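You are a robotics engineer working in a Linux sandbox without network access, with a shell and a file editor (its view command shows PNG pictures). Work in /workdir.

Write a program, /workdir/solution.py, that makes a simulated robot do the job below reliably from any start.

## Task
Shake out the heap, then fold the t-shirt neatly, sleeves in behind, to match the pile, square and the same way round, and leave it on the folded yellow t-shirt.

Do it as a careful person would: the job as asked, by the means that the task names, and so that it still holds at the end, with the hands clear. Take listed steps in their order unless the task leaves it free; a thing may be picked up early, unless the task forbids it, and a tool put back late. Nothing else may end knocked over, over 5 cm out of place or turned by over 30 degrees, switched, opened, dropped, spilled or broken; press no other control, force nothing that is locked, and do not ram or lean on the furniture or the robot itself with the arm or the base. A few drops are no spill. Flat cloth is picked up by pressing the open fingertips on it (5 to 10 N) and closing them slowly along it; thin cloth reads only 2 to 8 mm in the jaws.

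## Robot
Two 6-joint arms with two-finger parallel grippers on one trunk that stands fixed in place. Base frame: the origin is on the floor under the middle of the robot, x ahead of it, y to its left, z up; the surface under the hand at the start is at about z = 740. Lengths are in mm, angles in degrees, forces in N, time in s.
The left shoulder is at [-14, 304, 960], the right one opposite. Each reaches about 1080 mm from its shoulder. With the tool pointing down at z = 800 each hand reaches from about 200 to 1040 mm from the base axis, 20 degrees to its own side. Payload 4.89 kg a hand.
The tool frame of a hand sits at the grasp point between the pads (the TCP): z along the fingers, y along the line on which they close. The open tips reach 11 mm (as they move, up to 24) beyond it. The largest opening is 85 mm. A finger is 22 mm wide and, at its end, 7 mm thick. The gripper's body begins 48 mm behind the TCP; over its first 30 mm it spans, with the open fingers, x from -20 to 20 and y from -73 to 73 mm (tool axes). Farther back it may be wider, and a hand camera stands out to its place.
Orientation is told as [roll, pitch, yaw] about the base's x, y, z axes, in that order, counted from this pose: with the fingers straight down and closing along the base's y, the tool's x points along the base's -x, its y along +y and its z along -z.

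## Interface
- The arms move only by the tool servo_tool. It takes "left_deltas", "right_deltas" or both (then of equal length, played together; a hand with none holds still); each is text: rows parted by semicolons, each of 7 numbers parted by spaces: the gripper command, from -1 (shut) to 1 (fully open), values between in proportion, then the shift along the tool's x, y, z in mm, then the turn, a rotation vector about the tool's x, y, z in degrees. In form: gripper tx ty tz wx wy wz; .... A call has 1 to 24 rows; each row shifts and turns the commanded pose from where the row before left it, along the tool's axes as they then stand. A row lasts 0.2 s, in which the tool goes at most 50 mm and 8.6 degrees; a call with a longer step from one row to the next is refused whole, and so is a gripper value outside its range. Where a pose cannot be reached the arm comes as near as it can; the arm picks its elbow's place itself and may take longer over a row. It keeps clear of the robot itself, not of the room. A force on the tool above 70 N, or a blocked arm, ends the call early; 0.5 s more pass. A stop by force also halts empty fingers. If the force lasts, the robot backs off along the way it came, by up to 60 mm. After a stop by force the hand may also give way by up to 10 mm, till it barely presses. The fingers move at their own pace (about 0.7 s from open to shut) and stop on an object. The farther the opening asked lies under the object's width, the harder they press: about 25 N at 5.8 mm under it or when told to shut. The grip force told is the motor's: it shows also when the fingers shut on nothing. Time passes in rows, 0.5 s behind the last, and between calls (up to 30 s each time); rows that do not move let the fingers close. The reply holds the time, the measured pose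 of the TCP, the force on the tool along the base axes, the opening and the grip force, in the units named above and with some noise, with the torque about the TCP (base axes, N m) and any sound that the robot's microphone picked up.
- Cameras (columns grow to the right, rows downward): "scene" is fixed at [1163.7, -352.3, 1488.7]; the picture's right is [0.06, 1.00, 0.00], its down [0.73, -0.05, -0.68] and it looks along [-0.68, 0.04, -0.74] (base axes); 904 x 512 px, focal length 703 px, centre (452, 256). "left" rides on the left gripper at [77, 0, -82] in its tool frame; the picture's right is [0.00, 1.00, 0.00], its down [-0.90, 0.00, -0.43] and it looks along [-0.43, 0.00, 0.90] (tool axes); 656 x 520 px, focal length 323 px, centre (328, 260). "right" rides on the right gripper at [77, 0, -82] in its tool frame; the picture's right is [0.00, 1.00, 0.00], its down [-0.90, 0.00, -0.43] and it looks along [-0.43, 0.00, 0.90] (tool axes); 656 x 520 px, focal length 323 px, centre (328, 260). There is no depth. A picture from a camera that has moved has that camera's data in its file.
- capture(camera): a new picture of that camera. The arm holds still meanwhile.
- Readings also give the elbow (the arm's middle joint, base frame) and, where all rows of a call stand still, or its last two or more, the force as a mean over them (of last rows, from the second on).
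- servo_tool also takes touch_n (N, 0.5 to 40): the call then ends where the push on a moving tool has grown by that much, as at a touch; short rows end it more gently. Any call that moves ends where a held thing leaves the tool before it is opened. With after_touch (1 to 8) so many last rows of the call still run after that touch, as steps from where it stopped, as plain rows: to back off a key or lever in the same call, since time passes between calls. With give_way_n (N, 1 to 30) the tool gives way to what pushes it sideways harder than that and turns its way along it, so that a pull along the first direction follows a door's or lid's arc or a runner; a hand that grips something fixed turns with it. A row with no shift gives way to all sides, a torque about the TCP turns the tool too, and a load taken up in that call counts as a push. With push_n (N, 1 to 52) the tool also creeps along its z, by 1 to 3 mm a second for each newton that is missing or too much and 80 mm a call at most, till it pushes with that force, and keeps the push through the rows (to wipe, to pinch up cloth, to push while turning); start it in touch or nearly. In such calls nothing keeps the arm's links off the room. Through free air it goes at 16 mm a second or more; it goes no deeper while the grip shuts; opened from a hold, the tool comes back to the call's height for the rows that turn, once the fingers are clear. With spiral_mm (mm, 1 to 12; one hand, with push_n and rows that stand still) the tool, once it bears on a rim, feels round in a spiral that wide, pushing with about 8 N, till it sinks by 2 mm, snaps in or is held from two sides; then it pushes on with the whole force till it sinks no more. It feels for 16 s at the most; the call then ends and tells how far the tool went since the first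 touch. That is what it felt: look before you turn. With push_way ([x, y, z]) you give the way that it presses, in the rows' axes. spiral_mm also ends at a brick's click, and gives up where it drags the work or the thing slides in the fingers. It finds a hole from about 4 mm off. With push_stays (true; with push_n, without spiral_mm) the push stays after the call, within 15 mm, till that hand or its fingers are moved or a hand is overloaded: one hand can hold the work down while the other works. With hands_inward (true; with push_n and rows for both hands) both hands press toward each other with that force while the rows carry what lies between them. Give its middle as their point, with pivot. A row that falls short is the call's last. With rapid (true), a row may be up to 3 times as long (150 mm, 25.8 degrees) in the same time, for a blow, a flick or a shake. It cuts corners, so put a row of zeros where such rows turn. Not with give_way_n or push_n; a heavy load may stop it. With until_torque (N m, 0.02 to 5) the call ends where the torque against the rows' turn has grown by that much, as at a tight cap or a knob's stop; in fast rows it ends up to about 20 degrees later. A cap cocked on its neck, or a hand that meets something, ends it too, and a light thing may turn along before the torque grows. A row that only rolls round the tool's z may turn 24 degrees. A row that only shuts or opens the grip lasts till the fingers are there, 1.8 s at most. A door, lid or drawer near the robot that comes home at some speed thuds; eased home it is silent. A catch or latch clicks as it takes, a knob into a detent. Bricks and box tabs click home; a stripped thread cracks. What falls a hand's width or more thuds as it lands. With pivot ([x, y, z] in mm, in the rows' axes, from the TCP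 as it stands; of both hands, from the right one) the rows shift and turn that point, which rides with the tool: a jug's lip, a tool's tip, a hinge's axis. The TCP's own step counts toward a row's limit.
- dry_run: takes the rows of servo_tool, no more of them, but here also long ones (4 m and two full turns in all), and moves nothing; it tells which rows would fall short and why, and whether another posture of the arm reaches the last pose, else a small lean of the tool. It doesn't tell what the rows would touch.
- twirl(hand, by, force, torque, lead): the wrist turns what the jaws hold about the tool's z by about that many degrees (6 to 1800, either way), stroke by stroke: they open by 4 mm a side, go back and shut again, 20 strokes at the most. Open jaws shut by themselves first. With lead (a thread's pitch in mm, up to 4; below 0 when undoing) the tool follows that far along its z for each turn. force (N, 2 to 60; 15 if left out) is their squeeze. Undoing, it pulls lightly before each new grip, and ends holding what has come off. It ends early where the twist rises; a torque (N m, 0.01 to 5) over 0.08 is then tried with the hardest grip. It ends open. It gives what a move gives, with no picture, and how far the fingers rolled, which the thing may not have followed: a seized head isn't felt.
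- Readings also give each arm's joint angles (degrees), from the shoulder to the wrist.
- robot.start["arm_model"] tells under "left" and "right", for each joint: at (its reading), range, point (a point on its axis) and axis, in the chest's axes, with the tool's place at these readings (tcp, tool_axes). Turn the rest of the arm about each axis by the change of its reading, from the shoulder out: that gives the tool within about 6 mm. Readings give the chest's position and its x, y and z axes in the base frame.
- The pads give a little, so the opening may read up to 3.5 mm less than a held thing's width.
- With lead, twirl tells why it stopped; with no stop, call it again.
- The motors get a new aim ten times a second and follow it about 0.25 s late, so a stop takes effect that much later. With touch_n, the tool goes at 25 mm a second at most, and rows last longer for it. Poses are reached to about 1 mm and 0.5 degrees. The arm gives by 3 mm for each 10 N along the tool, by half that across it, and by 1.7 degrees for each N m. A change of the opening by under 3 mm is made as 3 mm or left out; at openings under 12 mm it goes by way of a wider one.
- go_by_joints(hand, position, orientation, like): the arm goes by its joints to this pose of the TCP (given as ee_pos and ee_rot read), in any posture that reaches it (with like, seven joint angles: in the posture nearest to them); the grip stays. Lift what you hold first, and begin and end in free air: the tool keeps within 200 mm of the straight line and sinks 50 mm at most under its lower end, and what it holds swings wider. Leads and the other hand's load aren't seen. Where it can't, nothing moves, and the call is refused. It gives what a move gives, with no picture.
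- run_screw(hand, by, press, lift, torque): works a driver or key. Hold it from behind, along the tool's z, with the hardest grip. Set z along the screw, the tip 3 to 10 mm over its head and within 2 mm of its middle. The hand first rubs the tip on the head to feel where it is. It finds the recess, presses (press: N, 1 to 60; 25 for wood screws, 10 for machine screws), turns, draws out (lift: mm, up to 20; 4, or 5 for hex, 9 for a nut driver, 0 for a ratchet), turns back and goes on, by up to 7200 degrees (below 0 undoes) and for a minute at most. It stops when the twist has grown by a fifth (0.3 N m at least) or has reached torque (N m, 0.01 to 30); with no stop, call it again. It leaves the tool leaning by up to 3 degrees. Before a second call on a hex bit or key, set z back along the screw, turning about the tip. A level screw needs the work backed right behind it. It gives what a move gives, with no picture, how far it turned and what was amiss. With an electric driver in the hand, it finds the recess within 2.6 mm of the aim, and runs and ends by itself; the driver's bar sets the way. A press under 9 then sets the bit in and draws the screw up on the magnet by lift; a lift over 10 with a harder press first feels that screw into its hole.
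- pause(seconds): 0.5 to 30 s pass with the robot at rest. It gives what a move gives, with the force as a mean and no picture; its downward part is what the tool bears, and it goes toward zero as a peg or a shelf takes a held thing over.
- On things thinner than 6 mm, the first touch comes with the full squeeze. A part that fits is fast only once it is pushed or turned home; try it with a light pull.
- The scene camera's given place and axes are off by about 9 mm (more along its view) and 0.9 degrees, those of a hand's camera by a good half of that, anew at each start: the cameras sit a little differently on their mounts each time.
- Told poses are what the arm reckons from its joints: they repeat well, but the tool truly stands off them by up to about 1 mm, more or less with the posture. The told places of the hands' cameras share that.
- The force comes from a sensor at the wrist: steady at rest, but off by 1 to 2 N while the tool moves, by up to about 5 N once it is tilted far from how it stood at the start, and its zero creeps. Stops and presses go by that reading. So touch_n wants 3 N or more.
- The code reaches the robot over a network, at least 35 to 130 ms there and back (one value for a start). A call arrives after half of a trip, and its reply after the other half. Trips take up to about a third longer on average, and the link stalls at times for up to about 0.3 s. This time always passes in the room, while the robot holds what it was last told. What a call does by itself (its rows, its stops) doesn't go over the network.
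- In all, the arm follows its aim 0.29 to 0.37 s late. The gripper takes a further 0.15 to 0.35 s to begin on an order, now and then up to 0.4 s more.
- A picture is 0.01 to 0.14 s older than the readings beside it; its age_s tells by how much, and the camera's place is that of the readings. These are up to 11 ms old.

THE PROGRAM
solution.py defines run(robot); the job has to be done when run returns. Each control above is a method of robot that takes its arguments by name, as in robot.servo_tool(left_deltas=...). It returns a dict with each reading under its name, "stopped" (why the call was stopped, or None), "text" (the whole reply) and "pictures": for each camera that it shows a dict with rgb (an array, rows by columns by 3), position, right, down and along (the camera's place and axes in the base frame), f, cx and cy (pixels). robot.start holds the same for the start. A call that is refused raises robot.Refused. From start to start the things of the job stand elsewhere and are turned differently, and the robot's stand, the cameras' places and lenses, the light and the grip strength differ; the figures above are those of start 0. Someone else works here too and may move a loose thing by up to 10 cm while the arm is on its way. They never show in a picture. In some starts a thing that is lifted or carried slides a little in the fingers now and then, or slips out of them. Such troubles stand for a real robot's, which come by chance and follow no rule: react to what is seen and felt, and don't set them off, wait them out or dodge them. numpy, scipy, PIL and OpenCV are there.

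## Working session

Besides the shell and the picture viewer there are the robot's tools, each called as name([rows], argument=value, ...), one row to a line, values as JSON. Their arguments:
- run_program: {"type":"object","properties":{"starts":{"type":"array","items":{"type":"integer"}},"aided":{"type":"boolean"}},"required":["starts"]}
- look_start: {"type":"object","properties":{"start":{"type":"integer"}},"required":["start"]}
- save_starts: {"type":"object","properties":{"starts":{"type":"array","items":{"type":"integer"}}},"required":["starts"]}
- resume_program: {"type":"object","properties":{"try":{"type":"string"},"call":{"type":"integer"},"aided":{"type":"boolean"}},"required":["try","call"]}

Start 0 reads:
clock: 0.0
left_ee_pos: [557.0, -57.9, 1073.9]
left_ee_rot: [0.0, 0.0, -0.1]
left_contact_force: [0.0, 0.0, 0.0]
left_ft_torque: [0.0, 0.0, 0.0]
left_grip_width: 85.1
left_grasp_force: 0.0
left_joint angles: [32.7, 25.9, 0.0, 68.0, 93.8, 90.0, 32.6]
left_elbow: [212.1, 314.0, 1342.0]
right_ee_pos: [436.2, -595.4, 1046.8]
right_ee_rot: [0.1, 0.0, -0.1]
right_contact_force: [0.0, 0.0, 0.0]
right_ft_torque: [0.0, 0.0, 0.0]
right_grip_width: 85.1
right_grasp_force: 0.0
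right_joint angles: [-43.9, -12.1, 0.0, 114.9, 102.7, 90.0, -43.8]
right_elbow: [1.0, -353.1, 1376.1]
chest position: [-0.1, 0.1, 960.2]
chest axes: [[1.0, 0.0, 0.0], [0.0, 1.0, 0.0], [0.0, 0.0, 1.0]]
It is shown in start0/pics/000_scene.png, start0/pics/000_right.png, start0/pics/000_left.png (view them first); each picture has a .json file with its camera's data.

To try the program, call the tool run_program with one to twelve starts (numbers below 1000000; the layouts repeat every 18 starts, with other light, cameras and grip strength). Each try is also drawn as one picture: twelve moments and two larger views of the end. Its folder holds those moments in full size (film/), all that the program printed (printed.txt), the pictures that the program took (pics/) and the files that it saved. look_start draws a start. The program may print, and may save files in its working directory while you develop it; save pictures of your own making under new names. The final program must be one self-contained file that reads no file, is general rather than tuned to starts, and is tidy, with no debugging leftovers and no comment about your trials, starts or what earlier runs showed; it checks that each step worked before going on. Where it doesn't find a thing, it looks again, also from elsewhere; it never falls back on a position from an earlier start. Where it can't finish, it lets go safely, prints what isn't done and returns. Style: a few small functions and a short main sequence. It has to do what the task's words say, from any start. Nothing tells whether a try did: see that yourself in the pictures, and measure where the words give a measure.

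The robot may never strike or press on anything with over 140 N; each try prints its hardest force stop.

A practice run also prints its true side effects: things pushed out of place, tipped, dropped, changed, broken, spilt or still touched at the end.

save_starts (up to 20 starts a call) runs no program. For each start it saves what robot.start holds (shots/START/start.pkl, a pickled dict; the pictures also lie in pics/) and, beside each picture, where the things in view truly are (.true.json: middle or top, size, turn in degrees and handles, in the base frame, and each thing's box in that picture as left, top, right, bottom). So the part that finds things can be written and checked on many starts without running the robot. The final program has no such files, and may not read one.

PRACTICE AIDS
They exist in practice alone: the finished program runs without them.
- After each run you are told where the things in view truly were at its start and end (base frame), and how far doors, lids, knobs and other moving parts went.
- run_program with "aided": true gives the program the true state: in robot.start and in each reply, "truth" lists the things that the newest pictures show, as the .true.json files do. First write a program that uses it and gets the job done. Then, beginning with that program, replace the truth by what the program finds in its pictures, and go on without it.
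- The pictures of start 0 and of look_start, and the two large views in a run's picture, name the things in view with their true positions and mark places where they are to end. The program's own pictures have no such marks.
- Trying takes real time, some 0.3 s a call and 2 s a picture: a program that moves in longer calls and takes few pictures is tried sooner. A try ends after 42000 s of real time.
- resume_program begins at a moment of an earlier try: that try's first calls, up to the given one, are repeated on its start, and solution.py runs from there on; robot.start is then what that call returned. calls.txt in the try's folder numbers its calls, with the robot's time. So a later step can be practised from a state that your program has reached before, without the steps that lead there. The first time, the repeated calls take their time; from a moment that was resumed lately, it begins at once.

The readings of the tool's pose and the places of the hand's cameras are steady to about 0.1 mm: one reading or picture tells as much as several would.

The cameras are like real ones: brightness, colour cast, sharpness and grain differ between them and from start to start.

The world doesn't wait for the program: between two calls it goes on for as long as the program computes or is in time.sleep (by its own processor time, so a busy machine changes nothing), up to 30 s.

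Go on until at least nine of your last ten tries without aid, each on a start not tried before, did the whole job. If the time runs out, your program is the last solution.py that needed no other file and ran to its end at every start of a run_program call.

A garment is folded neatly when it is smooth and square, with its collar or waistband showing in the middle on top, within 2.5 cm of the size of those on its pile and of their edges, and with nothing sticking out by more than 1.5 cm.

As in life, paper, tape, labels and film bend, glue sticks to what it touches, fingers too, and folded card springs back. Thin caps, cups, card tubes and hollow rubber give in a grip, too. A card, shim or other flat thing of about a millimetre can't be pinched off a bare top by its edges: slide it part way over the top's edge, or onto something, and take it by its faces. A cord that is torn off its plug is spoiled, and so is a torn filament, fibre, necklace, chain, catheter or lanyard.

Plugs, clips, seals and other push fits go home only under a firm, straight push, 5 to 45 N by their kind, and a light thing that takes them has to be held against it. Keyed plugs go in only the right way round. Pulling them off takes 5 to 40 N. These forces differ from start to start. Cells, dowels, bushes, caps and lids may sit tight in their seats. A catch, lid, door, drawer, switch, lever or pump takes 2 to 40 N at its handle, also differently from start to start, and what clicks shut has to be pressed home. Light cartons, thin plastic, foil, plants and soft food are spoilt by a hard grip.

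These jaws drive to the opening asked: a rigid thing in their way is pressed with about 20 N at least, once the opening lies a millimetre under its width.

```bash
cd /workdir; ls -laR . | head -50; for f in start0/pics/*.json; do echo $f; cat $f; echo; done; nproc; free -g; python3 -V; pip list 2>/dev/null
```

```text
.:
total 16
drwxr-xr-x  4 agent agent 4096 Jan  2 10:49 .
drwxr-xr-x 22 root  root  4096 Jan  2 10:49 ..
drwxr-xr-x  2 agent agent 4096 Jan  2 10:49 pics
drwxr-xr-x  3 agent agent 4096 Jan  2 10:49 start0

./pics:
total 8
drwxr-xr-x 2 agent agent 4096 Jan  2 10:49 .
drwxr-xr-x 4 agent agent 4096 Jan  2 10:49 ..

./start0:
total 12
drwxr-xr-x 3 agent agent 4096 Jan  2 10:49 .
drwxr-xr-x 4 agent agent 4096 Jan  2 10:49 ..
drwxr-xr-x 2 agent agent 4096 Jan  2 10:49 pics

./start0/pics:
total 1400
drwxr-xr-x 2 agent agent   4096 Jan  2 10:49 .
drwxr-xr-x 3 agent agent   4096 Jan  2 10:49 ..
-rw-r--r-- 1 agent agent    194 Jan  1  1970 000_left.json
-rw-r--r-- 1 agent agent 426956 Jan  1  1970 000_left.png
-rw-r--r-- 1 agent agent    190 Jan  1  1970 000_right.json
-rw-r--r-- 1 agent agent 371287 Jan  1  1970 000_right.png
-rw-r--r-- 1 agent agent    197 Jan  1  1970 000_scene.json
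-rw-r--r-- 1 agent agent 606289 Jan  1  1970 000_scene.png
start0/pics/000_left.json
{"position": [480.2, -56.9, 1155.5], "right": [0.0011, 1.0, 0.0001], "down": [0.9029, -0.0011, 0.4299], "along": [0.4299, -0.0004, -0.9029], "f": 323.0, "cx": 328.0, "cy": 260.0, "age_s": 0.021}
start0/pics/000_right.json
{"position": [358.8, -596.3, 1129.6], "right": [0.0017, 1.0, 0.0017], "down": [0.9029, -0.0022, 0.43], "along": [0.43, 0.0008, -0.9029], "f": 323.0, "cx": 328.0, "cy": 260.0, "age_s": 0.032}
start0/pics/000_scene.json
{"position": [1163.7, -352.3, 1488.7], "right": [0.0613, 0.9981, 0.0], "down": [0.7339, -0.0451, -0.6777], "along": [-0.6764, 0.0415, -0.7353], "f": 703.4, "cx": 452.0, "cy": 256.0, "age_s": 0.038}
2
               total        used        free      shared  buff/cache   available
Mem:               3           0           3           0           0           3
Swap:              0           0           0
Python 3.13.15
```

View /workdir/start0/pics/000_scene.png

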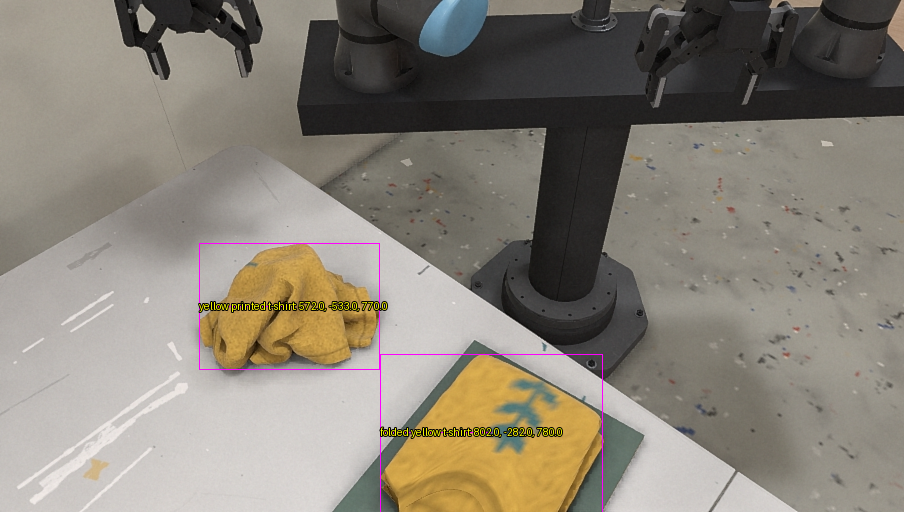

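View /workdir/start0/pics/000_left.png

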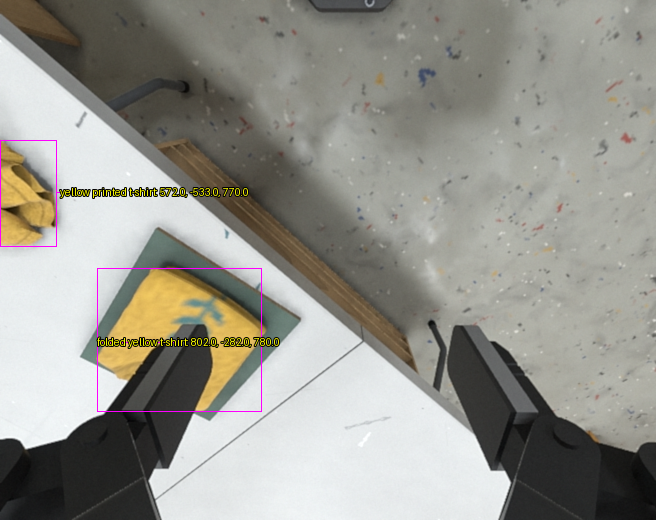

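View /workdir/start0/pics/000_right.png

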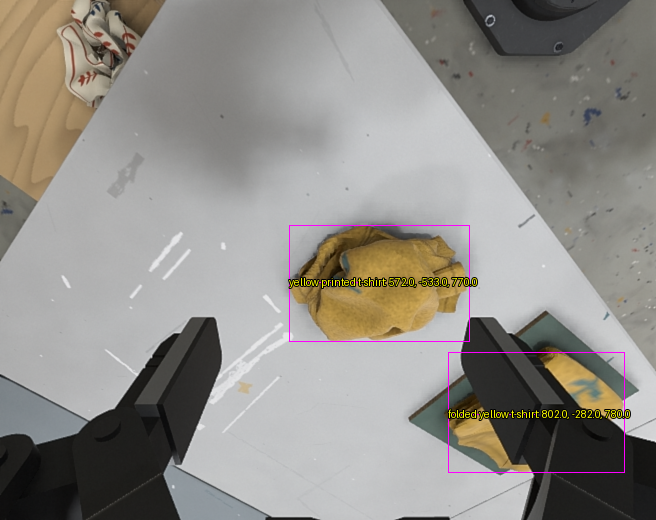

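save_starts(starts=[0,1,2,3,4,5,6,7,8,9,10,11,12,13,14,15,16,17])

```text
shots/0: start.pkl, pics/000_scene.true.json, pics/000_right.true.json, pics/000_left.true.json
shots/1: start.pkl, pics/000_scene.true.json, pics/000_right.true.json, pics/000_left.true.json
shots/2: start.pkl, pics/000_scene.true.json, pics/000_right.true.json, pics/000_left.true.json
shots/3: start.pkl, pics/000_scene.true.json, pics/000_right.true.json, pics/000_left.true.json
shots/4: start.pkl, pics/000_scene.true.json, pics/000_right.true.json, pics/000_left.true.json
shots/5: start.pkl, pics/000_scene.true.json, pics/000_right.true.json, pics/000_left.true.json
shots/6: start.pkl, pics/000_scene.true.json, pics/000_right.true.json, pics/000_left.true.json
shots/7: start.pkl, pics/000_scene.true.json, pics/000_right.true.json, pics/000_left.true.json
shots/8: start.pkl, pics/000_scene.true.json, pics/000_right.true.json, pics/000_left.true.json
shots/9: start.pkl, pics/000_scene.true.json, pics/000_right.true.json, pics/000_left.true.json
shots/10: start.pkl, pics/000_scene.true.json, pics/000_right.true.json, pics/000_left.true.json
shots/11: start.pkl, pics/000_scene.true.json, pics/000_right.true.json, pics/000_left.true.json
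shots/12: start.pkl, pics/000_scene.true.json, pics/000_right.true.json, pics/000_left.true.json
shots/13: start.pkl, pics/000_scene.true.json, pics/000_right.true.json, pics/000_left.true.json
shots/14: start.pkl, pics/000_scene.true.json, pics/000_right.true.json, pics/000_left.true.json
shots/15: start.pkl, pics/000_scene.true.json, pics/000_right.true.json, pics/000_left.true.json
shots/16: start.pkl, pics/000_scene.true.json, pics/000_right.true.json, pics/000_left.true.json
shots/17: start.pkl, pics/000_scene.true.json, pics/000_right.true.json, pics/000_left.true.json
```

```bash
cd /workdir; mkdir -p dev; cat > dev/mont.py <<'E'
import pickle, numpy as np, cv2, json
for grp in range(3):
    rows=[]
    for s in range(grp*6,grp*6+6):
        d=pickle.load(open(f'shots/{s}/start.pkl','rb'))
        ims=[]
        for c in ['scene','left','right']:
            im=d['pictures'][c]['rgb']; h=300; im=cv2.resize(im,(int(im.shape[1]*h/im.shape[0]),h),interpolation=cv2.INTER_AREA); ims.append(im)
        r=np.hstack(ims); r=np.pad(r,((0,0),(0,1400-r.shape[1]),(0,0))); cv2.putText(r,str(s),(5,25),0,1,(255,0,0),2); rows.append(r)
    cv2.imwrite(f'dev/m{grp}.png',np.vstack(rows)[:,:,::-1])
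for s in range(18):
    d=pickle.load(open(f'shots/{s}/start.pkl','rb'))
    print(s,d['left_ee_pos'],d['left_ee_rot'],d['right_ee_pos'],d['right_ee_rot'],np.round(d['pictures']['scene']['position']),d['pictures']['scene']['f'],d['pictures']['left']['f'], d.get('chest position'))
    seen={}
    for c in ['scene','left','right']:
        t=json.load(open(f'shots/{s}/pics/000_{c}.true.json'))
        for x in (t if isinstance(t,list) else t.get('things',[])):
            seen[x.get('name')]={k:v for k,v in x.items() if k not in('box','name')}
    for k,v in seen.items(): print('   ',k,v)
E
python3 dev/mont.py
```

```text
0 [557.0, -57.9, 1073.9] [0.0, 0.0, -0.1] [436.2, -595.4, 1046.8] [0.1, 0.0, -0.1] [1164. -352. 1489.] 703.4 323.0 [-0.1, 0.1, 960.2]
    yellow pile {'top': [809.0, -281.0, 791.0], 'size': [200.0, 200.0], 'yaw': -128.0}
    yellow printed t-shirt {'centre': [572.0, -533.0, 770.0], 'corners': [[516.0, -453.0, 743.0], [518.0, -605.0, 749.0], [647.0, -611.0, 751.0], [624.0, -424.0, 748.0]], 'top_z': 838.0, 'own_corners': [[627.0, -577.0, 742.0], [584.0, -543.0, 741.0], [618.0, -435.0, 741.0], [561.0, -629.0, 741.0]], 'lies_open': 0.2, 'neck': [529.0, -453.0, 744.0]}
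    folded yellow t-shirt {'centre': [802.0, -282.0, 780.0], 'size': [189.0, 229.0, 21.0], 'yaw': -127.0, 'tilt': 0, 'foot_top_z': [770.0, 791.0]}
1 [558.9, -41.9, 1054.9] [0.0, 0.0, 0.0] [397.2, -505.0, 1110.3] [0.0, 0.0, 0.0] [1032. -130. 1569.] 523.9 323.0 [0.0, 0.2, 959.9]
    yellow pile {'top': [831.0, -301.0, 791.0], 'size': [200.0, 200.0], 'yaw': -126.0}
    yellow printed t-shirt {'centre': [572.0, -533.0, 770.0], 'corners': [[516.0, -453.0, 743.0], [518.0, -605.0, 749.0], [647.0, -611.0, 751.0], [624.0, -424.0, 748.0]], 'top_z': 838.0, 'own_corners': [[627.0, -577.0, 742.0], [584.0, -543.0, 741.0], [618.0, -435.0, 741.0], [561.0, -629.0, 741.0]], 'lies_open': 0.2, 'neck': [529.0, -453.0, 744.0]}
2 [382.4, -69.4, 1127.2] [0.0, 0.0, 0.0] [503.4, -610.7, 1067.0] [0.0, 0.0, 0.0] [ 741.  300. 1455.] 638.1 323.0 [-0.0, 0.1, 960.1]
    yellow pile {'top': [853.0, -306.0, 791.0], 'size': [200.0, 200.0], 'yaw': -132.0}
    yellow printed t-shirt {'centre': [602.0, -528.0, 770.0], 'corners': [[527.0, -450.0, 751.0], [550.0, -637.0, 748.0], [657.0, -608.0, 743.0], [655.0, -455.0, 749.0]], 'top_z': 838.0, 'own_corners': [[546.0, -483.0, 742.0], [590.0, -518.0, 741.0], [556.0, -625.0, 741.0], [613.0, -432.0, 741.0]], 'lies_open': 0.2, 'neck': [644.0, -608.0, 744.0]}
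3 [470.0, -64.2, 1103.4] [0.0, 0.0, 0.0] [380.9, -494.1, 1026.6] [0.0, 0.0, 0.0] [1006. -540. 1573.] 535.5 323.0 [0.0, -0.0, 959.7]
    yellow pile {'top': [831.0, -298.0, 791.0], 'size': [200.0, 200.0], 'yaw': -147.0}
    yellow printed t-shirt {'centre': [572.0, -533.0, 770.0], 'corners': [[516.0, -453.0, 743.0], [518.0, -605.0, 749.0], [647.0, -611.0, 751.0], [624.0, -424.0, 748.0]], 'top_z': 838.0, 'own_corners': [[627.0, -577.0, 742.0], [584.0, -543.0, 741.0], [618.0, -435.0, 741.0], [561.0, -629.0, 741.0]], 'lies_open': 0.2, 'neck': [529.0, -453.0, 744.0]}
4 [383.0, -62.7, 1084.0] [0.0, 0.0, 0.0] [518.9, -555.2, 1093.1] [-0.1, 0.0, -0.2] [1053. -514. 1518.] 540.1 323.0 [0.0, 0.0, 960.1]
    yellow pile {'top': [811.0, -295.0, 791.0], 'size': [200.0, 200.0], 'yaw': -128.0}
    yellow printed t-shirt {'centre': [602.0, -528.0, 770.0], 'corners': [[527.0, -450.0, 751.0], [550.0, -637.0, 748.0], [657.0, -608.0, 743.0], [655.0, -455.0, 749.0]], 'top_z': 838.0, 'own_corners': [[546.0, -483.0, 742.0], [590.0, -518.0, 741.0], [556.0, -625.0, 741.0], [613.0, -432.0, 741.0]], 'lies_open': 0.2, 'neck': [644.0, -608.0, 744.0]}
5 [470.7, -56.3, 1101.9] [-0.1, 0.0, 0.0] [513.8, -542.9, 1065.8] [0.0, 0.0, -0.1] [ 789.  331. 1362.] 631.4 323.0 [0.2, 0.1, 960.0]
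    yellow pile {'top': [834.0, -291.0, 791.0], 'size': [200.0, 200.0], 'yaw': -115.0}
    yellow printed t-shirt {'centre': [572.0, -533.0, 770.0], 'corners': [[516.0, -453.0, 743.0], [518.0, -605.0, 749.0], [647.0, -611.0, 751.0], [624.0, -424.0, 748.0]], 'top_z': 838.0, 'own_corners': [[627.0, -577.0, 742.0], [584.0, -543.0, 741.0], [618.0, -435.0, 741.0], [561.0, -629.0, 741.0]], 'lies_open': 0.2, 'neck': [529.0, -453.0, 744.0]}
6 [557.3, -63.7, 1061.9] [0.0, 0.0, 0.0] [436.9, -541.0, 1058.9] [0.0, 0.0, 0.0] [1158. -554. 1517.] 625.7 323.0 [0.0, -0.1, 960.0]
    yellow pile {'top': [870.0, -299.0, 791.0], 'size': [200.0, 200.0], 'yaw': -159.0}
    yellow printed t-shirt {'centre': [572.0, -533.0, 770.0], 'corners': [[516.0, -453.0, 743.0], [518.0, -605.0, 749.0], [647.0, -611.0, 751.0], [624.0, -424.0, 748.0]], 'top_z': 838.0, 'own_corners': [[627.0, -577.0, 742.0], [584.0, -543.0, 741.0], [618.0, -435.0, 741.0], [561.0, -629.0, 741.0]], 'lies_open': 0.2, 'neck': [529.0, -453.0, 744.0]}
7 [471.8, -52.2, 1106.9] [-0.1, -0.1, 0.0] [485.6, -577.4, 1109.2] [0.0, 0.0, 0.0] [ 931.  207. 1431.] 529.0 323.0 [0.2, -0.1, 960.2]
    yellow pile {'top': [842.0, -306.0, 791.0], 'size': [200.0, 200.0], 'yaw': -152.0}
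    yellow printed t-shirt {'centre': [572.0, -533.0, 770.0], 'corners': [[516.0, -453.0, 743.0], [518.0, -606.0, 749.0], [647.0, -611.0, 751.0], [623.0, -424.0, 748.0]], 'top_z': 838.0, 'own_corners': [[627.0, -577.0, 742.0], [584.0, -543.0, 741.0], [618.0, -436.0, 741.0], [561.0, -629.0, 741.0]], 'lies_open': 0.2, 'neck': [529.0, -453.0, 744.0]}
8 [381.9, -65.7, 1127.6] [0.0, -0.1, -0.2] [413.5, -617.2, 1067.6] [0.0, 0.0, 0.0] [ 836. -784. 1533.] 537.9 323.0 [-0.2, -0.1, 960.1]
    yellow pile {'top': [824.0, -273.0, 791.0], 'size': [200.0, 200.0], 'yaw': -143.0}
    yellow printed t-shirt {'centre': [572.0, -533.0, 770.0], 'corners': [[516.0, -453.0, 743.0], [518.0, -605.0, 749.0], [647.0, -611.0, 751.0], [624.0, -424.0, 748.0]], 'top_z': 838.0, 'own_corners': [[627.0, -577.0, 742.0], [584.0, -543.0, 741.0], [618.0, -435.0, 741.0], [561.0, -629.0, 741.0]], 'lies_open': 0.2, 'neck': [529.0, -453.0, 744.0]}
9 [471.6, -50.1, 1101.7] [0.0, 0.0, 0.0] [399.6, -485.2, 1074.7] [0.0, 0.0, 0.0] [ 725. -909. 1384.] 583.8 323.0 [-0.1, 0.1, 960.1]
    yellow pile {'top': [835.0, -258.0, 791.0], 'size': [200.0, 200.0], 'yaw': -141.0}
    yellow printed t-shirt {'centre': [572.0, -533.0, 770.0], 'corners': [[516.0, -453.0, 743.0], [518.0, -605.0, 749.0], [647.0, -611.0, 751.0], [624.0, -424.0, 748.0]], 'top_z': 838.0, 'own_corners': [[627.0, -577.0, 742.0], [584.0, -543.0, 741.0], [618.0, -435.0, 741.0], [561.0, -629.0, 741.0]], 'lies_open': 0.2, 'neck': [529.0, -453.0, 744.0]}
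10 [557.7, -52.1, 1071.9] [-0.1, 0.0, -0.1] [423.3, -537.0, 1108.3] [0.0, 0.0, 0.2] [1143. -616. 1457.] 640.0 323.0 [-0.0, -0.1, 960.0]
    yellow pile {'top': [836.0, -278.0, 791.0], 'size': [200.0, 200.0], 'yaw': -122.0}
    yellow printed t-shirt {'centre': [572.0, -533.0, 770.0], 'corners': [[516.0, -453.0, 743.0], [518.0, -605.0, 749.0], [647.0, -611.0, 751.0], [624.0, -424.0, 748.0]], 'top_z': 838.0, 'own_corners': [[627.0, -577.0, 742.0], [584.0, -543.0, 741.0], [618.0, -435.0, 741.0], [561.0, -629.0, 741.0]], 'lies_open': 0.2, 'neck': [529.0, -453.0, 744.0]}
11 [469.5, -68.9, 1109.1] [0.0, 0.0, 0.0] [346.0, -524.7, 1130.6] [0.0, 0.0, -0.1] [1272. -522. 1332.] 580.8 323.0 [-0.1, -0.2, 960.0]
    yellow pile {'top': [856.0, -297.0, 791.0], 'size': [200.0, 200.0], 'yaw': -130.0}
    yellow printed t-shirt {'centre': [602.0, -528.0, 770.0], 'corners': [[527.0, -450.0, 751.0], [550.0, -637.0, 748.0], [657.0, -608.0, 743.0], [655.0, -455.0, 749.0]], 'top_z': 838.0, 'own_corners': [[546.0, -483.0, 742.0], [590.0, -518.0, 741.0], [556.0, -625.0, 741.0], [613.0, -432.0, 741.0]], 'lies_open': 0.2, 'neck': [644.0, -608.0, 744.0]}
12 [473.8, -29.8, 1101.5] [-0.1, 0.0, 0.1] [412.0, -628.9, 1052.7] [-0.1, 0.0, 0.0] [1213. -544. 1456.] 566.1 323.0 [-0.0, -0.0, 960.1]
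    yellow pile {'top': [880.0, -293.0, 791.0], 'size': [200.0, 200.0], 'yaw': -148.0}
    yellow printed t-shirt {'centre': [572.0, -533.0, 770.0], 'corners': [[516.0, -453.0, 743.0], [518.0, -605.0, 749.0], [647.0, -611.0, 751.0], [624.0, -424.0, 748.0]], 'top_z': 838.0, 'own_corners': [[627.0, -577.0, 742.0], [584.0, -543.0, 741.0], [618.0, -435.0, 741.0], [561.0, -629.0, 741.0]], 'lies_open': 0.2, 'neck': [529.0, -453.0, 744.0]}
13 [556.5, -65.9, 1077.1] [0.0, 0.0, 0.0] [505.6, -527.4, 1079.4] [0.0, 0.0, 0.1] [1180.   -9. 1401.] 596.0 323.0 [0.1, -0.1, 960.1]
    yellow pile {'top': [831.0, -266.0, 791.0], 'size': [200.0, 200.0], 'yaw': -145.0}
    yellow printed t-shirt {'centre': [602.0, -528.0, 770.0], 'corners': [[527.0, -450.0, 751.0], [550.0, -637.0, 748.0], [657.0, -608.0, 743.0], [655.0, -455.0, 749.0]], 'top_z': 838.0, 'own_corners': [[547.0, -483.0, 742.0], [590.0, -518.0, 741.0], [556.0, -625.0, 741.0], [613.0, -432.0, 741.0]], 'lies_open': 0.2, 'neck': [644.0, -608.0, 744.0]}
    folded yellow t-shirt {'centre': [824.0, -265.0, 780.0], 'size': [189.0, 229.0, 21.0], 'yaw': -144.0, 'tilt': 0, 'foot_top_z': [770.0, 791.0]}
14 [560.4, -16.9, 1033.5] [-0.1, 0.0, -0.4] [403.9, -461.9, 1033.0] [0.0, 0.0, 0.0] [1224. -219. 1460.] 658.8 323.0 [-0.0, -0.1, 959.9]
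    yellow pile {'top': [857.0, -277.0, 791.0], 'size': [200.0, 200.0], 'yaw': -152.0}
    yellow printed t-shirt {'centre': [572.0, -533.0, 770.0], 'corners': [[516.0, -453.0, 743.0], [518.0, -605.0, 749.0], [647.0, -611.0, 751.0], [624.0, -424.0, 748.0]], 'top_z': 838.0, 'own_corners': [[627.0, -577.0, 742.0], [584.0, -543.0, 741.0], [618.0, -435.0, 741.0], [561.0, -629.0, 741.0]], 'lies_open': 0.2, 'neck': [529.0, -453.0, 744.0]}
15 [465.0, -94.2, 1073.7] [0.0, 0.0, 0.0] [461.4, -568.2, 1120.4] [0.0, 0.1, 0.1] [ 962.  271. 1370.] 534.3 323.0 [0.0, 0.0, 960.0]
    yellow pile {'top': [855.0, -288.0, 791.0], 'size': [200.0, 200.0], 'yaw': -115.0}
    yellow printed t-shirt {'centre': [572.0, -533.0, 770.0], 'corners': [[516.0, -453.0, 743.0], [518.0, -606.0, 749.0], [647.0, -611.0, 751.0], [623.0, -424.0, 748.0]], 'top_z': 838.0, 'own_corners': [[627.0, -577.0, 742.0], [584.0, -543.0, 741.0], [618.0, -436.0, 741.0], [561.0, -629.0, 741.0]], 'lies_open': 0.2, 'neck': [529.0, -453.0, 744.0]}
16 [558.4, -48.1, 1028.6] [0.0, 0.0, 0.0] [385.2, -510.0, 1124.3] [0.0, 0.1, 0.0] [1060. -595. 1519.] 641.5 323.0 [0.2, 0.1, 960.0]
    yellow pile {'top': [799.0, -282.0, 791.0], 'size': [200.0, 200.0], 'yaw': -149.0}
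    yellow printed t-shirt {'centre': [572.0, -533.0, 770.0], 'corners': [[516.0, -453.0, 743.0], [518.0, -605.0, 749.0], [647.0, -611.0, 751.0], [624.0, -424.0, 748.0]], 'top_z': 838.0, 'own_corners': [[627.0, -577.0, 742.0], [584.0, -543.0, 741.0], [618.0, -435.0, 741.0], [561.0, -629.0, 741.0]], 'lies_open': 0.2, 'neck': [529.0, -453.0, 744.0]}
    folded yellow t-shirt {'centre': [799.0, -288.0, 759.0], 'size': [189.0, 229.0, 21.0], 'yaw': -151.0, 'tilt': 0, 'foot_top_z': [747.0, 771.0]}
    stock board {'centre': [799.0, -282.0, 744.0], 'size': [240.0, 280.0, 9.0], 'yaw': -149.0, 'tilt': 0, 'foot_top_z': [740.0, 749.0]}
17 [558.8, -41.5, 1093.2] [0.0, 0.0, 0.0] [385.2, -515.9, 1067.6] [0.0, 0.0, 0.0] [1493. -104. 1662.] 703.4 323.0 [-0.2, 0.1, 960.0]
    yellow pile {'top': [871.0, -308.0, 791.0], 'size': [200.0, 200.0], 'yaw': -146.0}
    yellow printed t-shirt {'centre': [572.0, -533.0, 770.0], 'corners': [[516.0, -453.0, 743.0], [518.0, -605.0, 749.0], [647.0, -611.0, 751.0], [624.0, -424.0, 748.0]], 'top_z': 838.0, 'own_corners': [[627.0, -577.0, 742.0], [584.0, -543.0, 741.0], [618.0, -435.0, 741.0], [561.0, -629.0, 741.0]], 'lies_open': 0.2, 'neck': [529.0, -453.0, 744.0]}
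```

View /workdir/dev/m0.png

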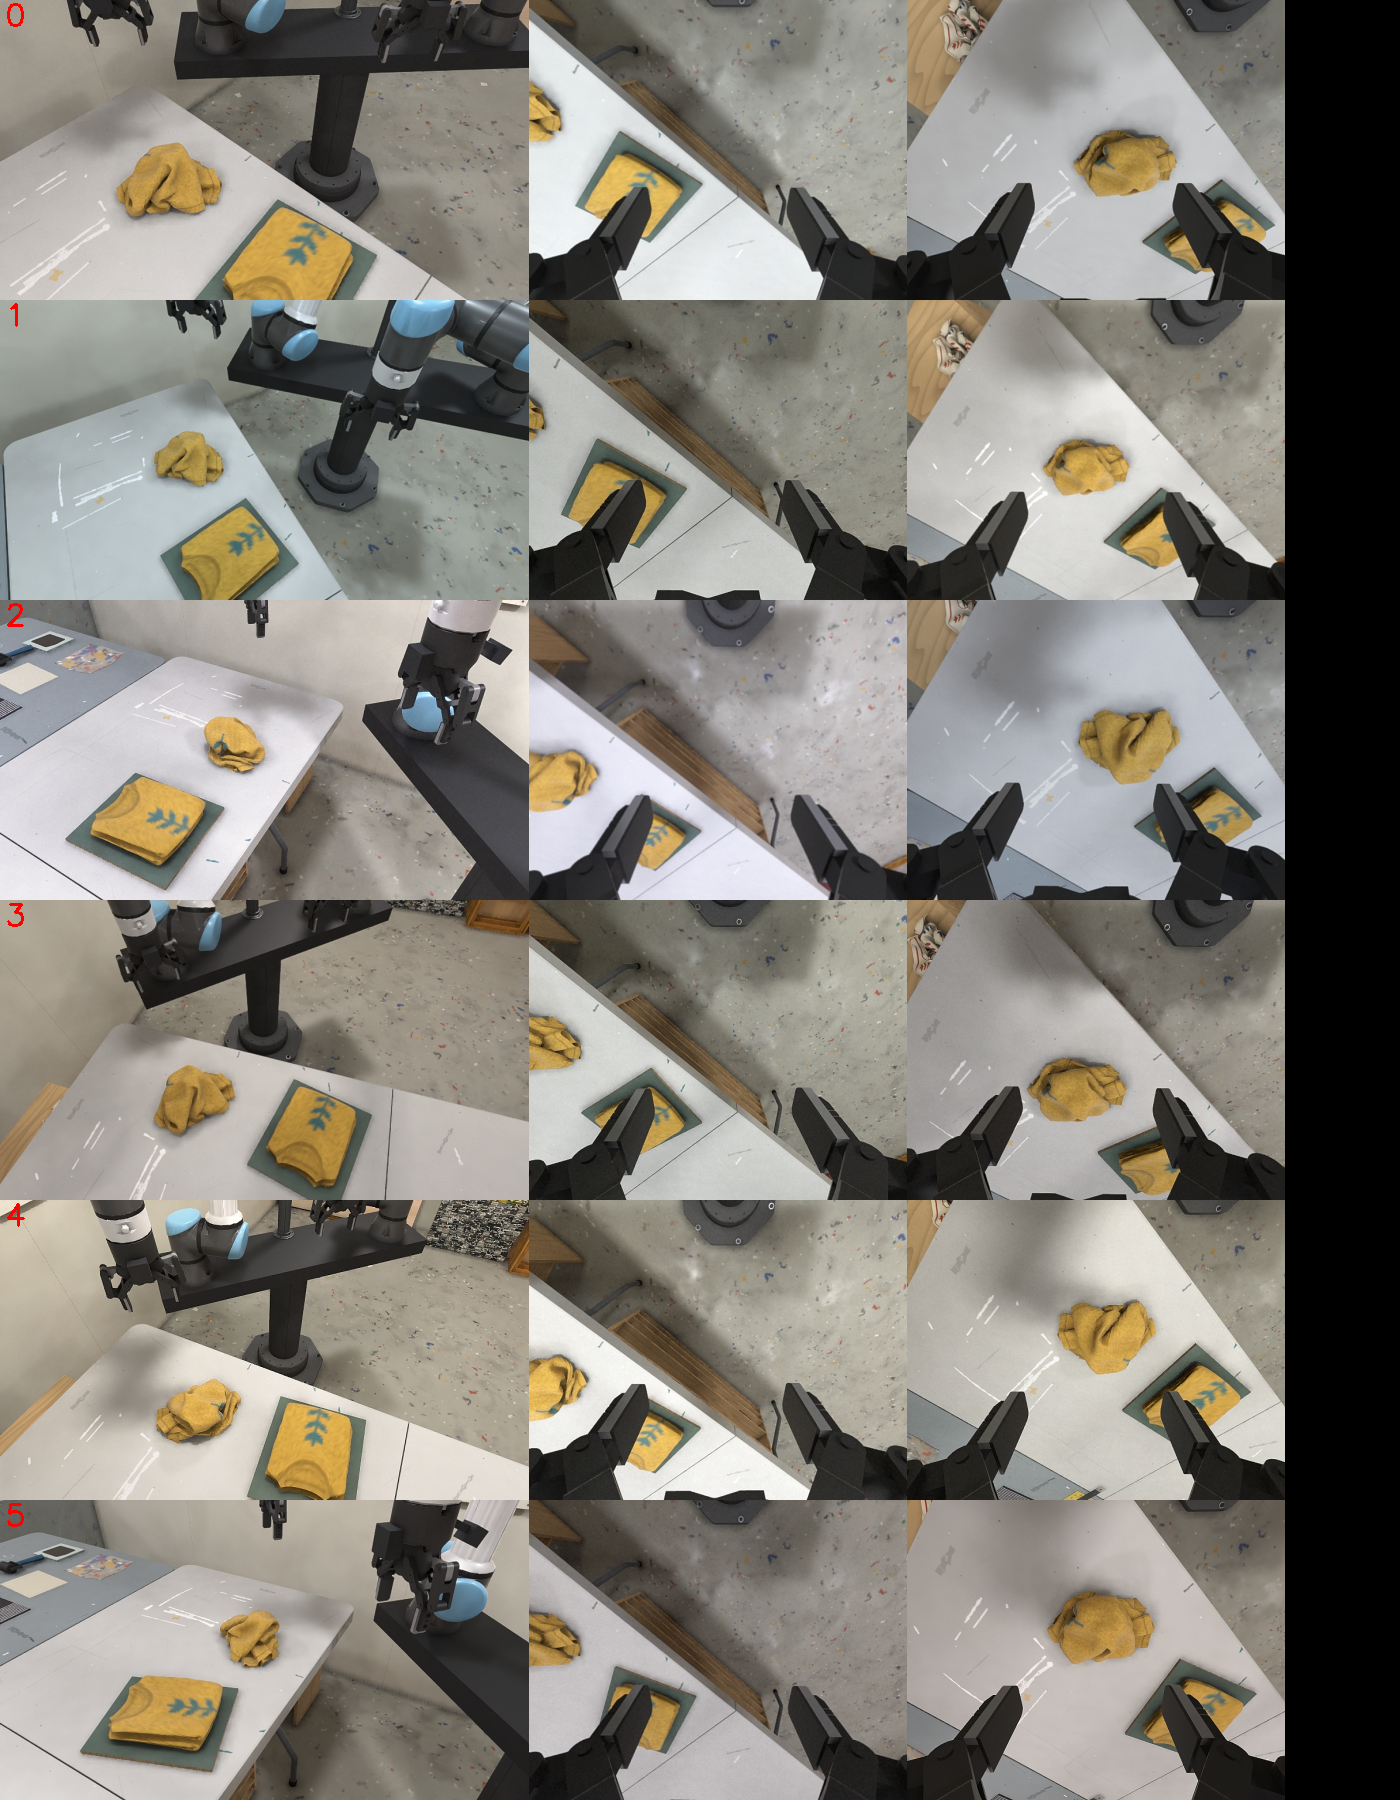

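View /workdir/dev/m1.png

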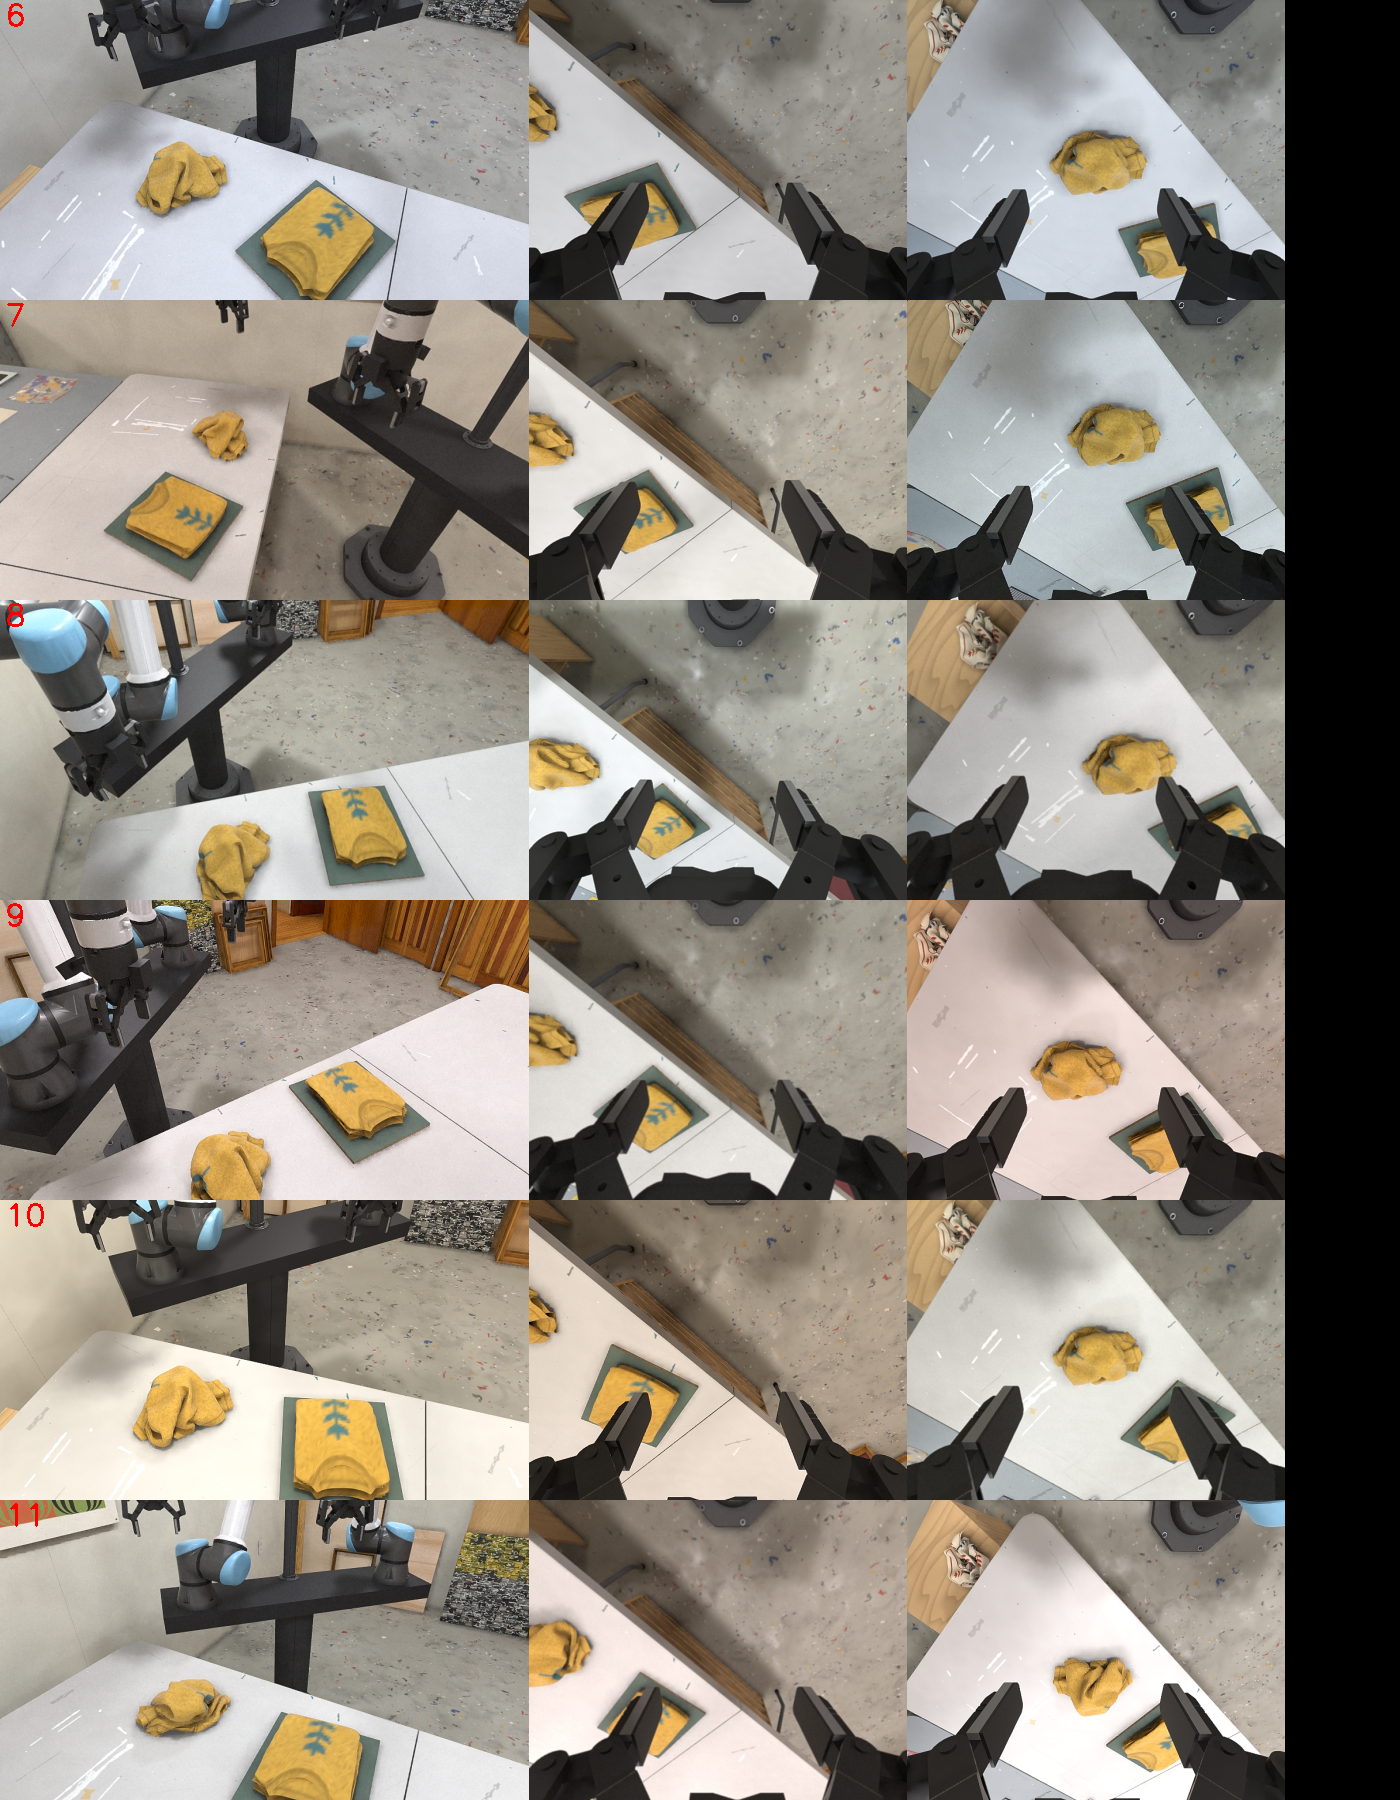

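View /workdir/dev/m2.png

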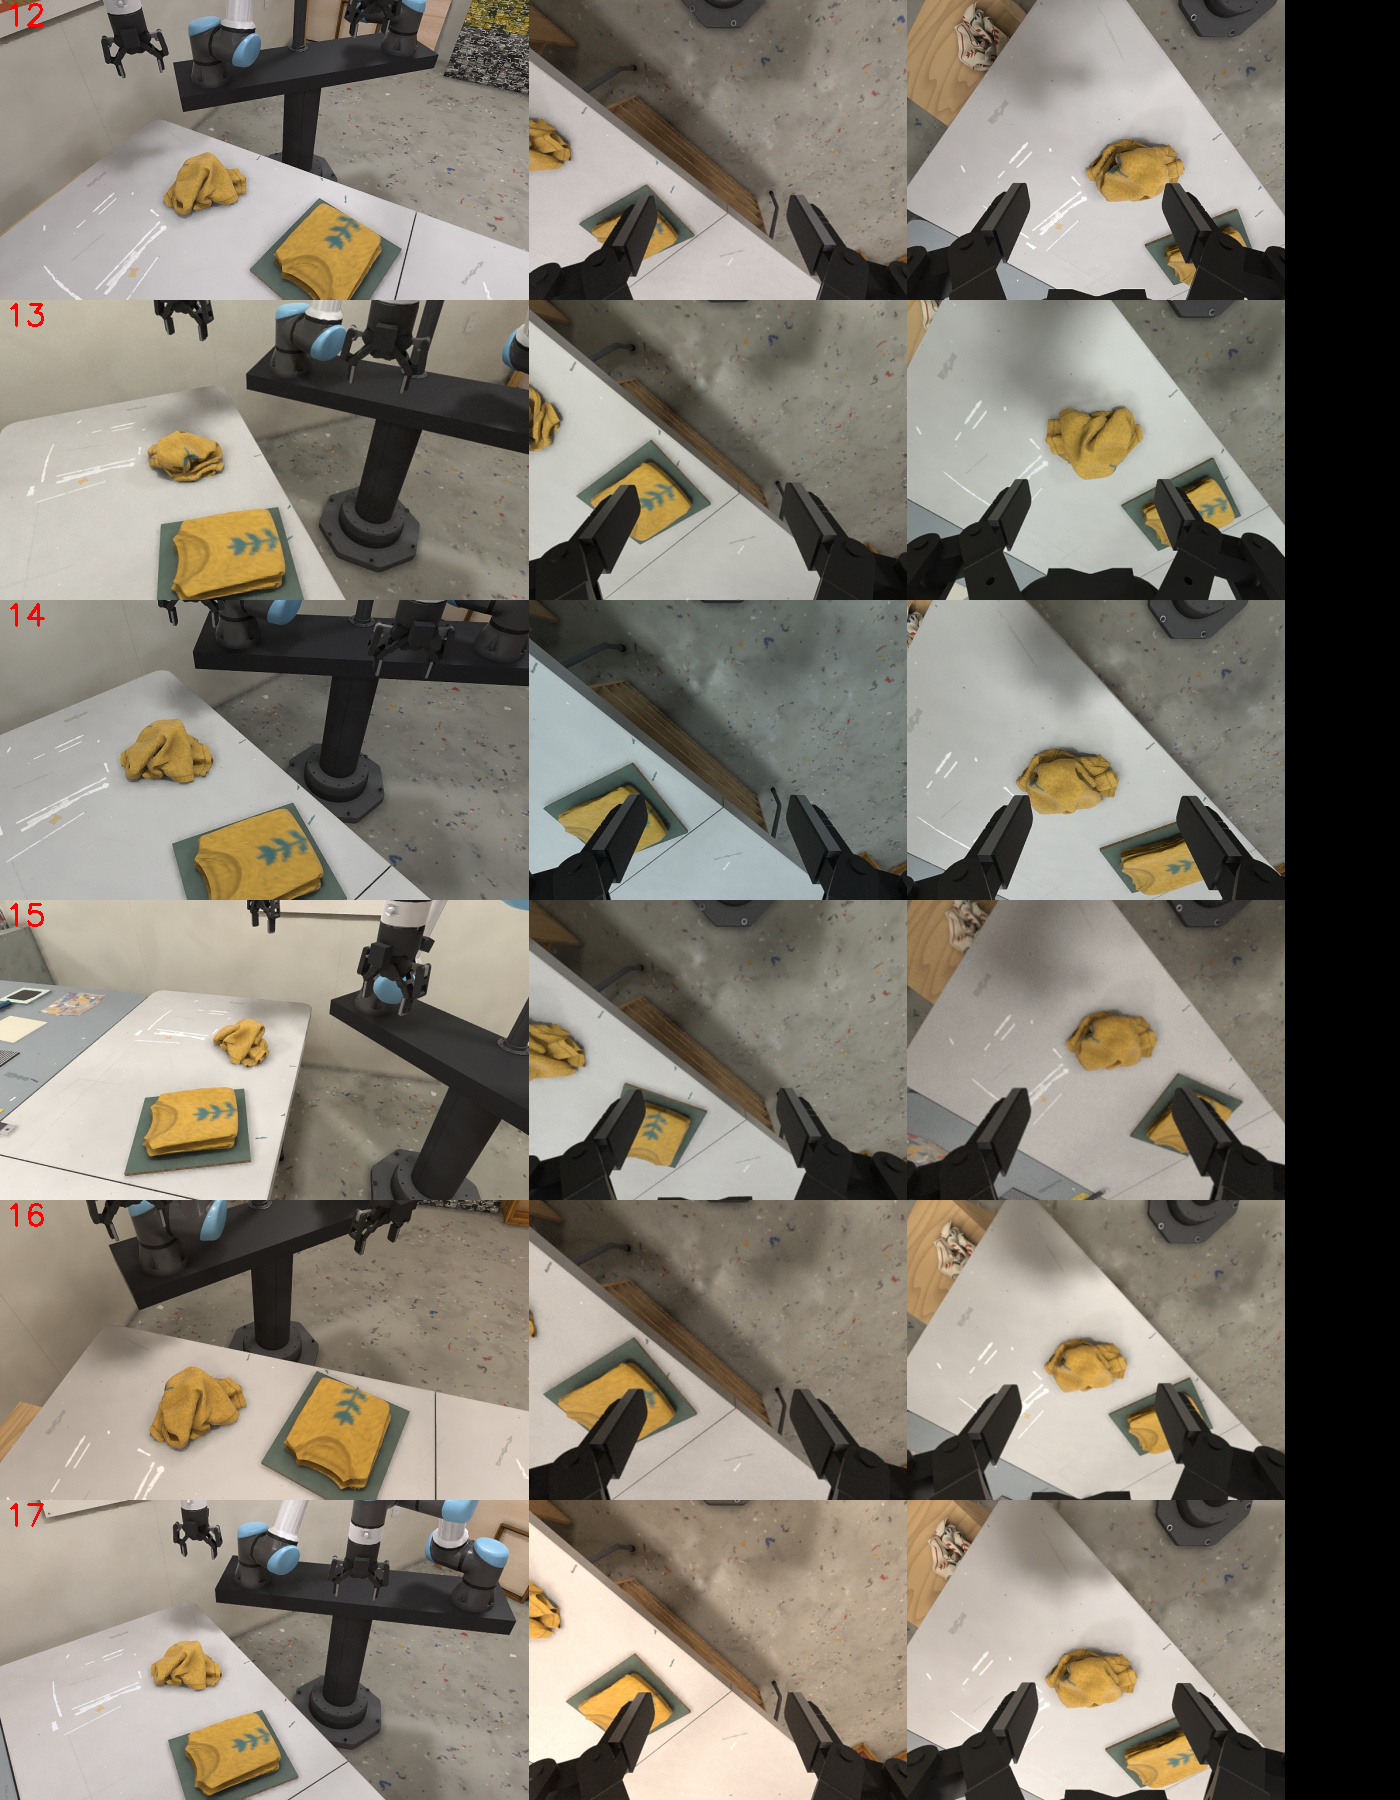

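```bash
cd /workdir; cat > dev/top.py <<'E'
import pickle, numpy as np, cv2, json
def project(p,P):
    d=P-np.asarray(p['position']); z=d@np.asarray(p['along'])
    z=np.where(z>1,z,np.nan)
    return np.stack([p['cx']+p['f']*(d@np.asarray(p['right']))/z, p['cy']+p['f']*(d@np.asarray(p['down']))/z],-1)
X0,X1,Y0,Y1,S=-200,1600,-1400,700,2.0
xs=np.arange(X1,X0,-S); ys=np.arange(Y1,Y0,-S)
G=np.stack(list(np.meshgrid(xs,ys,indexing='ij'))+[np.full((len(xs),len(ys)),740.)],-1)
ims=[]
for s in range(18):
    d=pickle.load(open(f'shots/{s}/start.pkl','rb'))
    p=d['pictures']['scene']; uv=np.nan_to_num(project(p,G),nan=-9).astype(np.float32)
    im=cv2.remap(p['rgb'],uv[...,0],uv[...,1],cv2.INTER_LINEAR).astype(float)
    im[cv2.remap(np.ones(p['rgb'].shape[:2],np.float32),uv[...,0],uv[...,1],cv2.INTER_LINEAR)<.99]=np.nan
    ims.append(im.astype(np.float16))
import warnings; warnings.simplefilter('ignore')
m=np.nan_to_num(np.nanmedian(np.array(ims,np.float32),0)).astype(np.uint8).copy()
def px(x,y): return int((Y1-y)/S),int((X1-x)/S)
for x in range(X0,X1,200): cv2.line(m,px(x,Y0),px(x,Y1),(0,0,255),1); cv2.putText(m,str(x),px(x,Y1),0,.5,(255,255,0),1)
for y in range(Y0,Y1,200): cv2.line(m,px(X0,y),px(X1,y),(0,0,255),1); cv2.putText(m,str(y),px(X0+10,y),0,.5,(255,255,0),1)
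for b in [(60,420),(60,-420)]:
    for r,c in [(927,(255,0,0)),(1050,(255,0,255)),(100,(0,255,0))]: cv2.circle(m,px(*b),int(r/S),c,1)
cv2.imwrite('dev/top.png',m[:,:,::-1])
E
python3 dev/top.py
```

```text
(no output)
```

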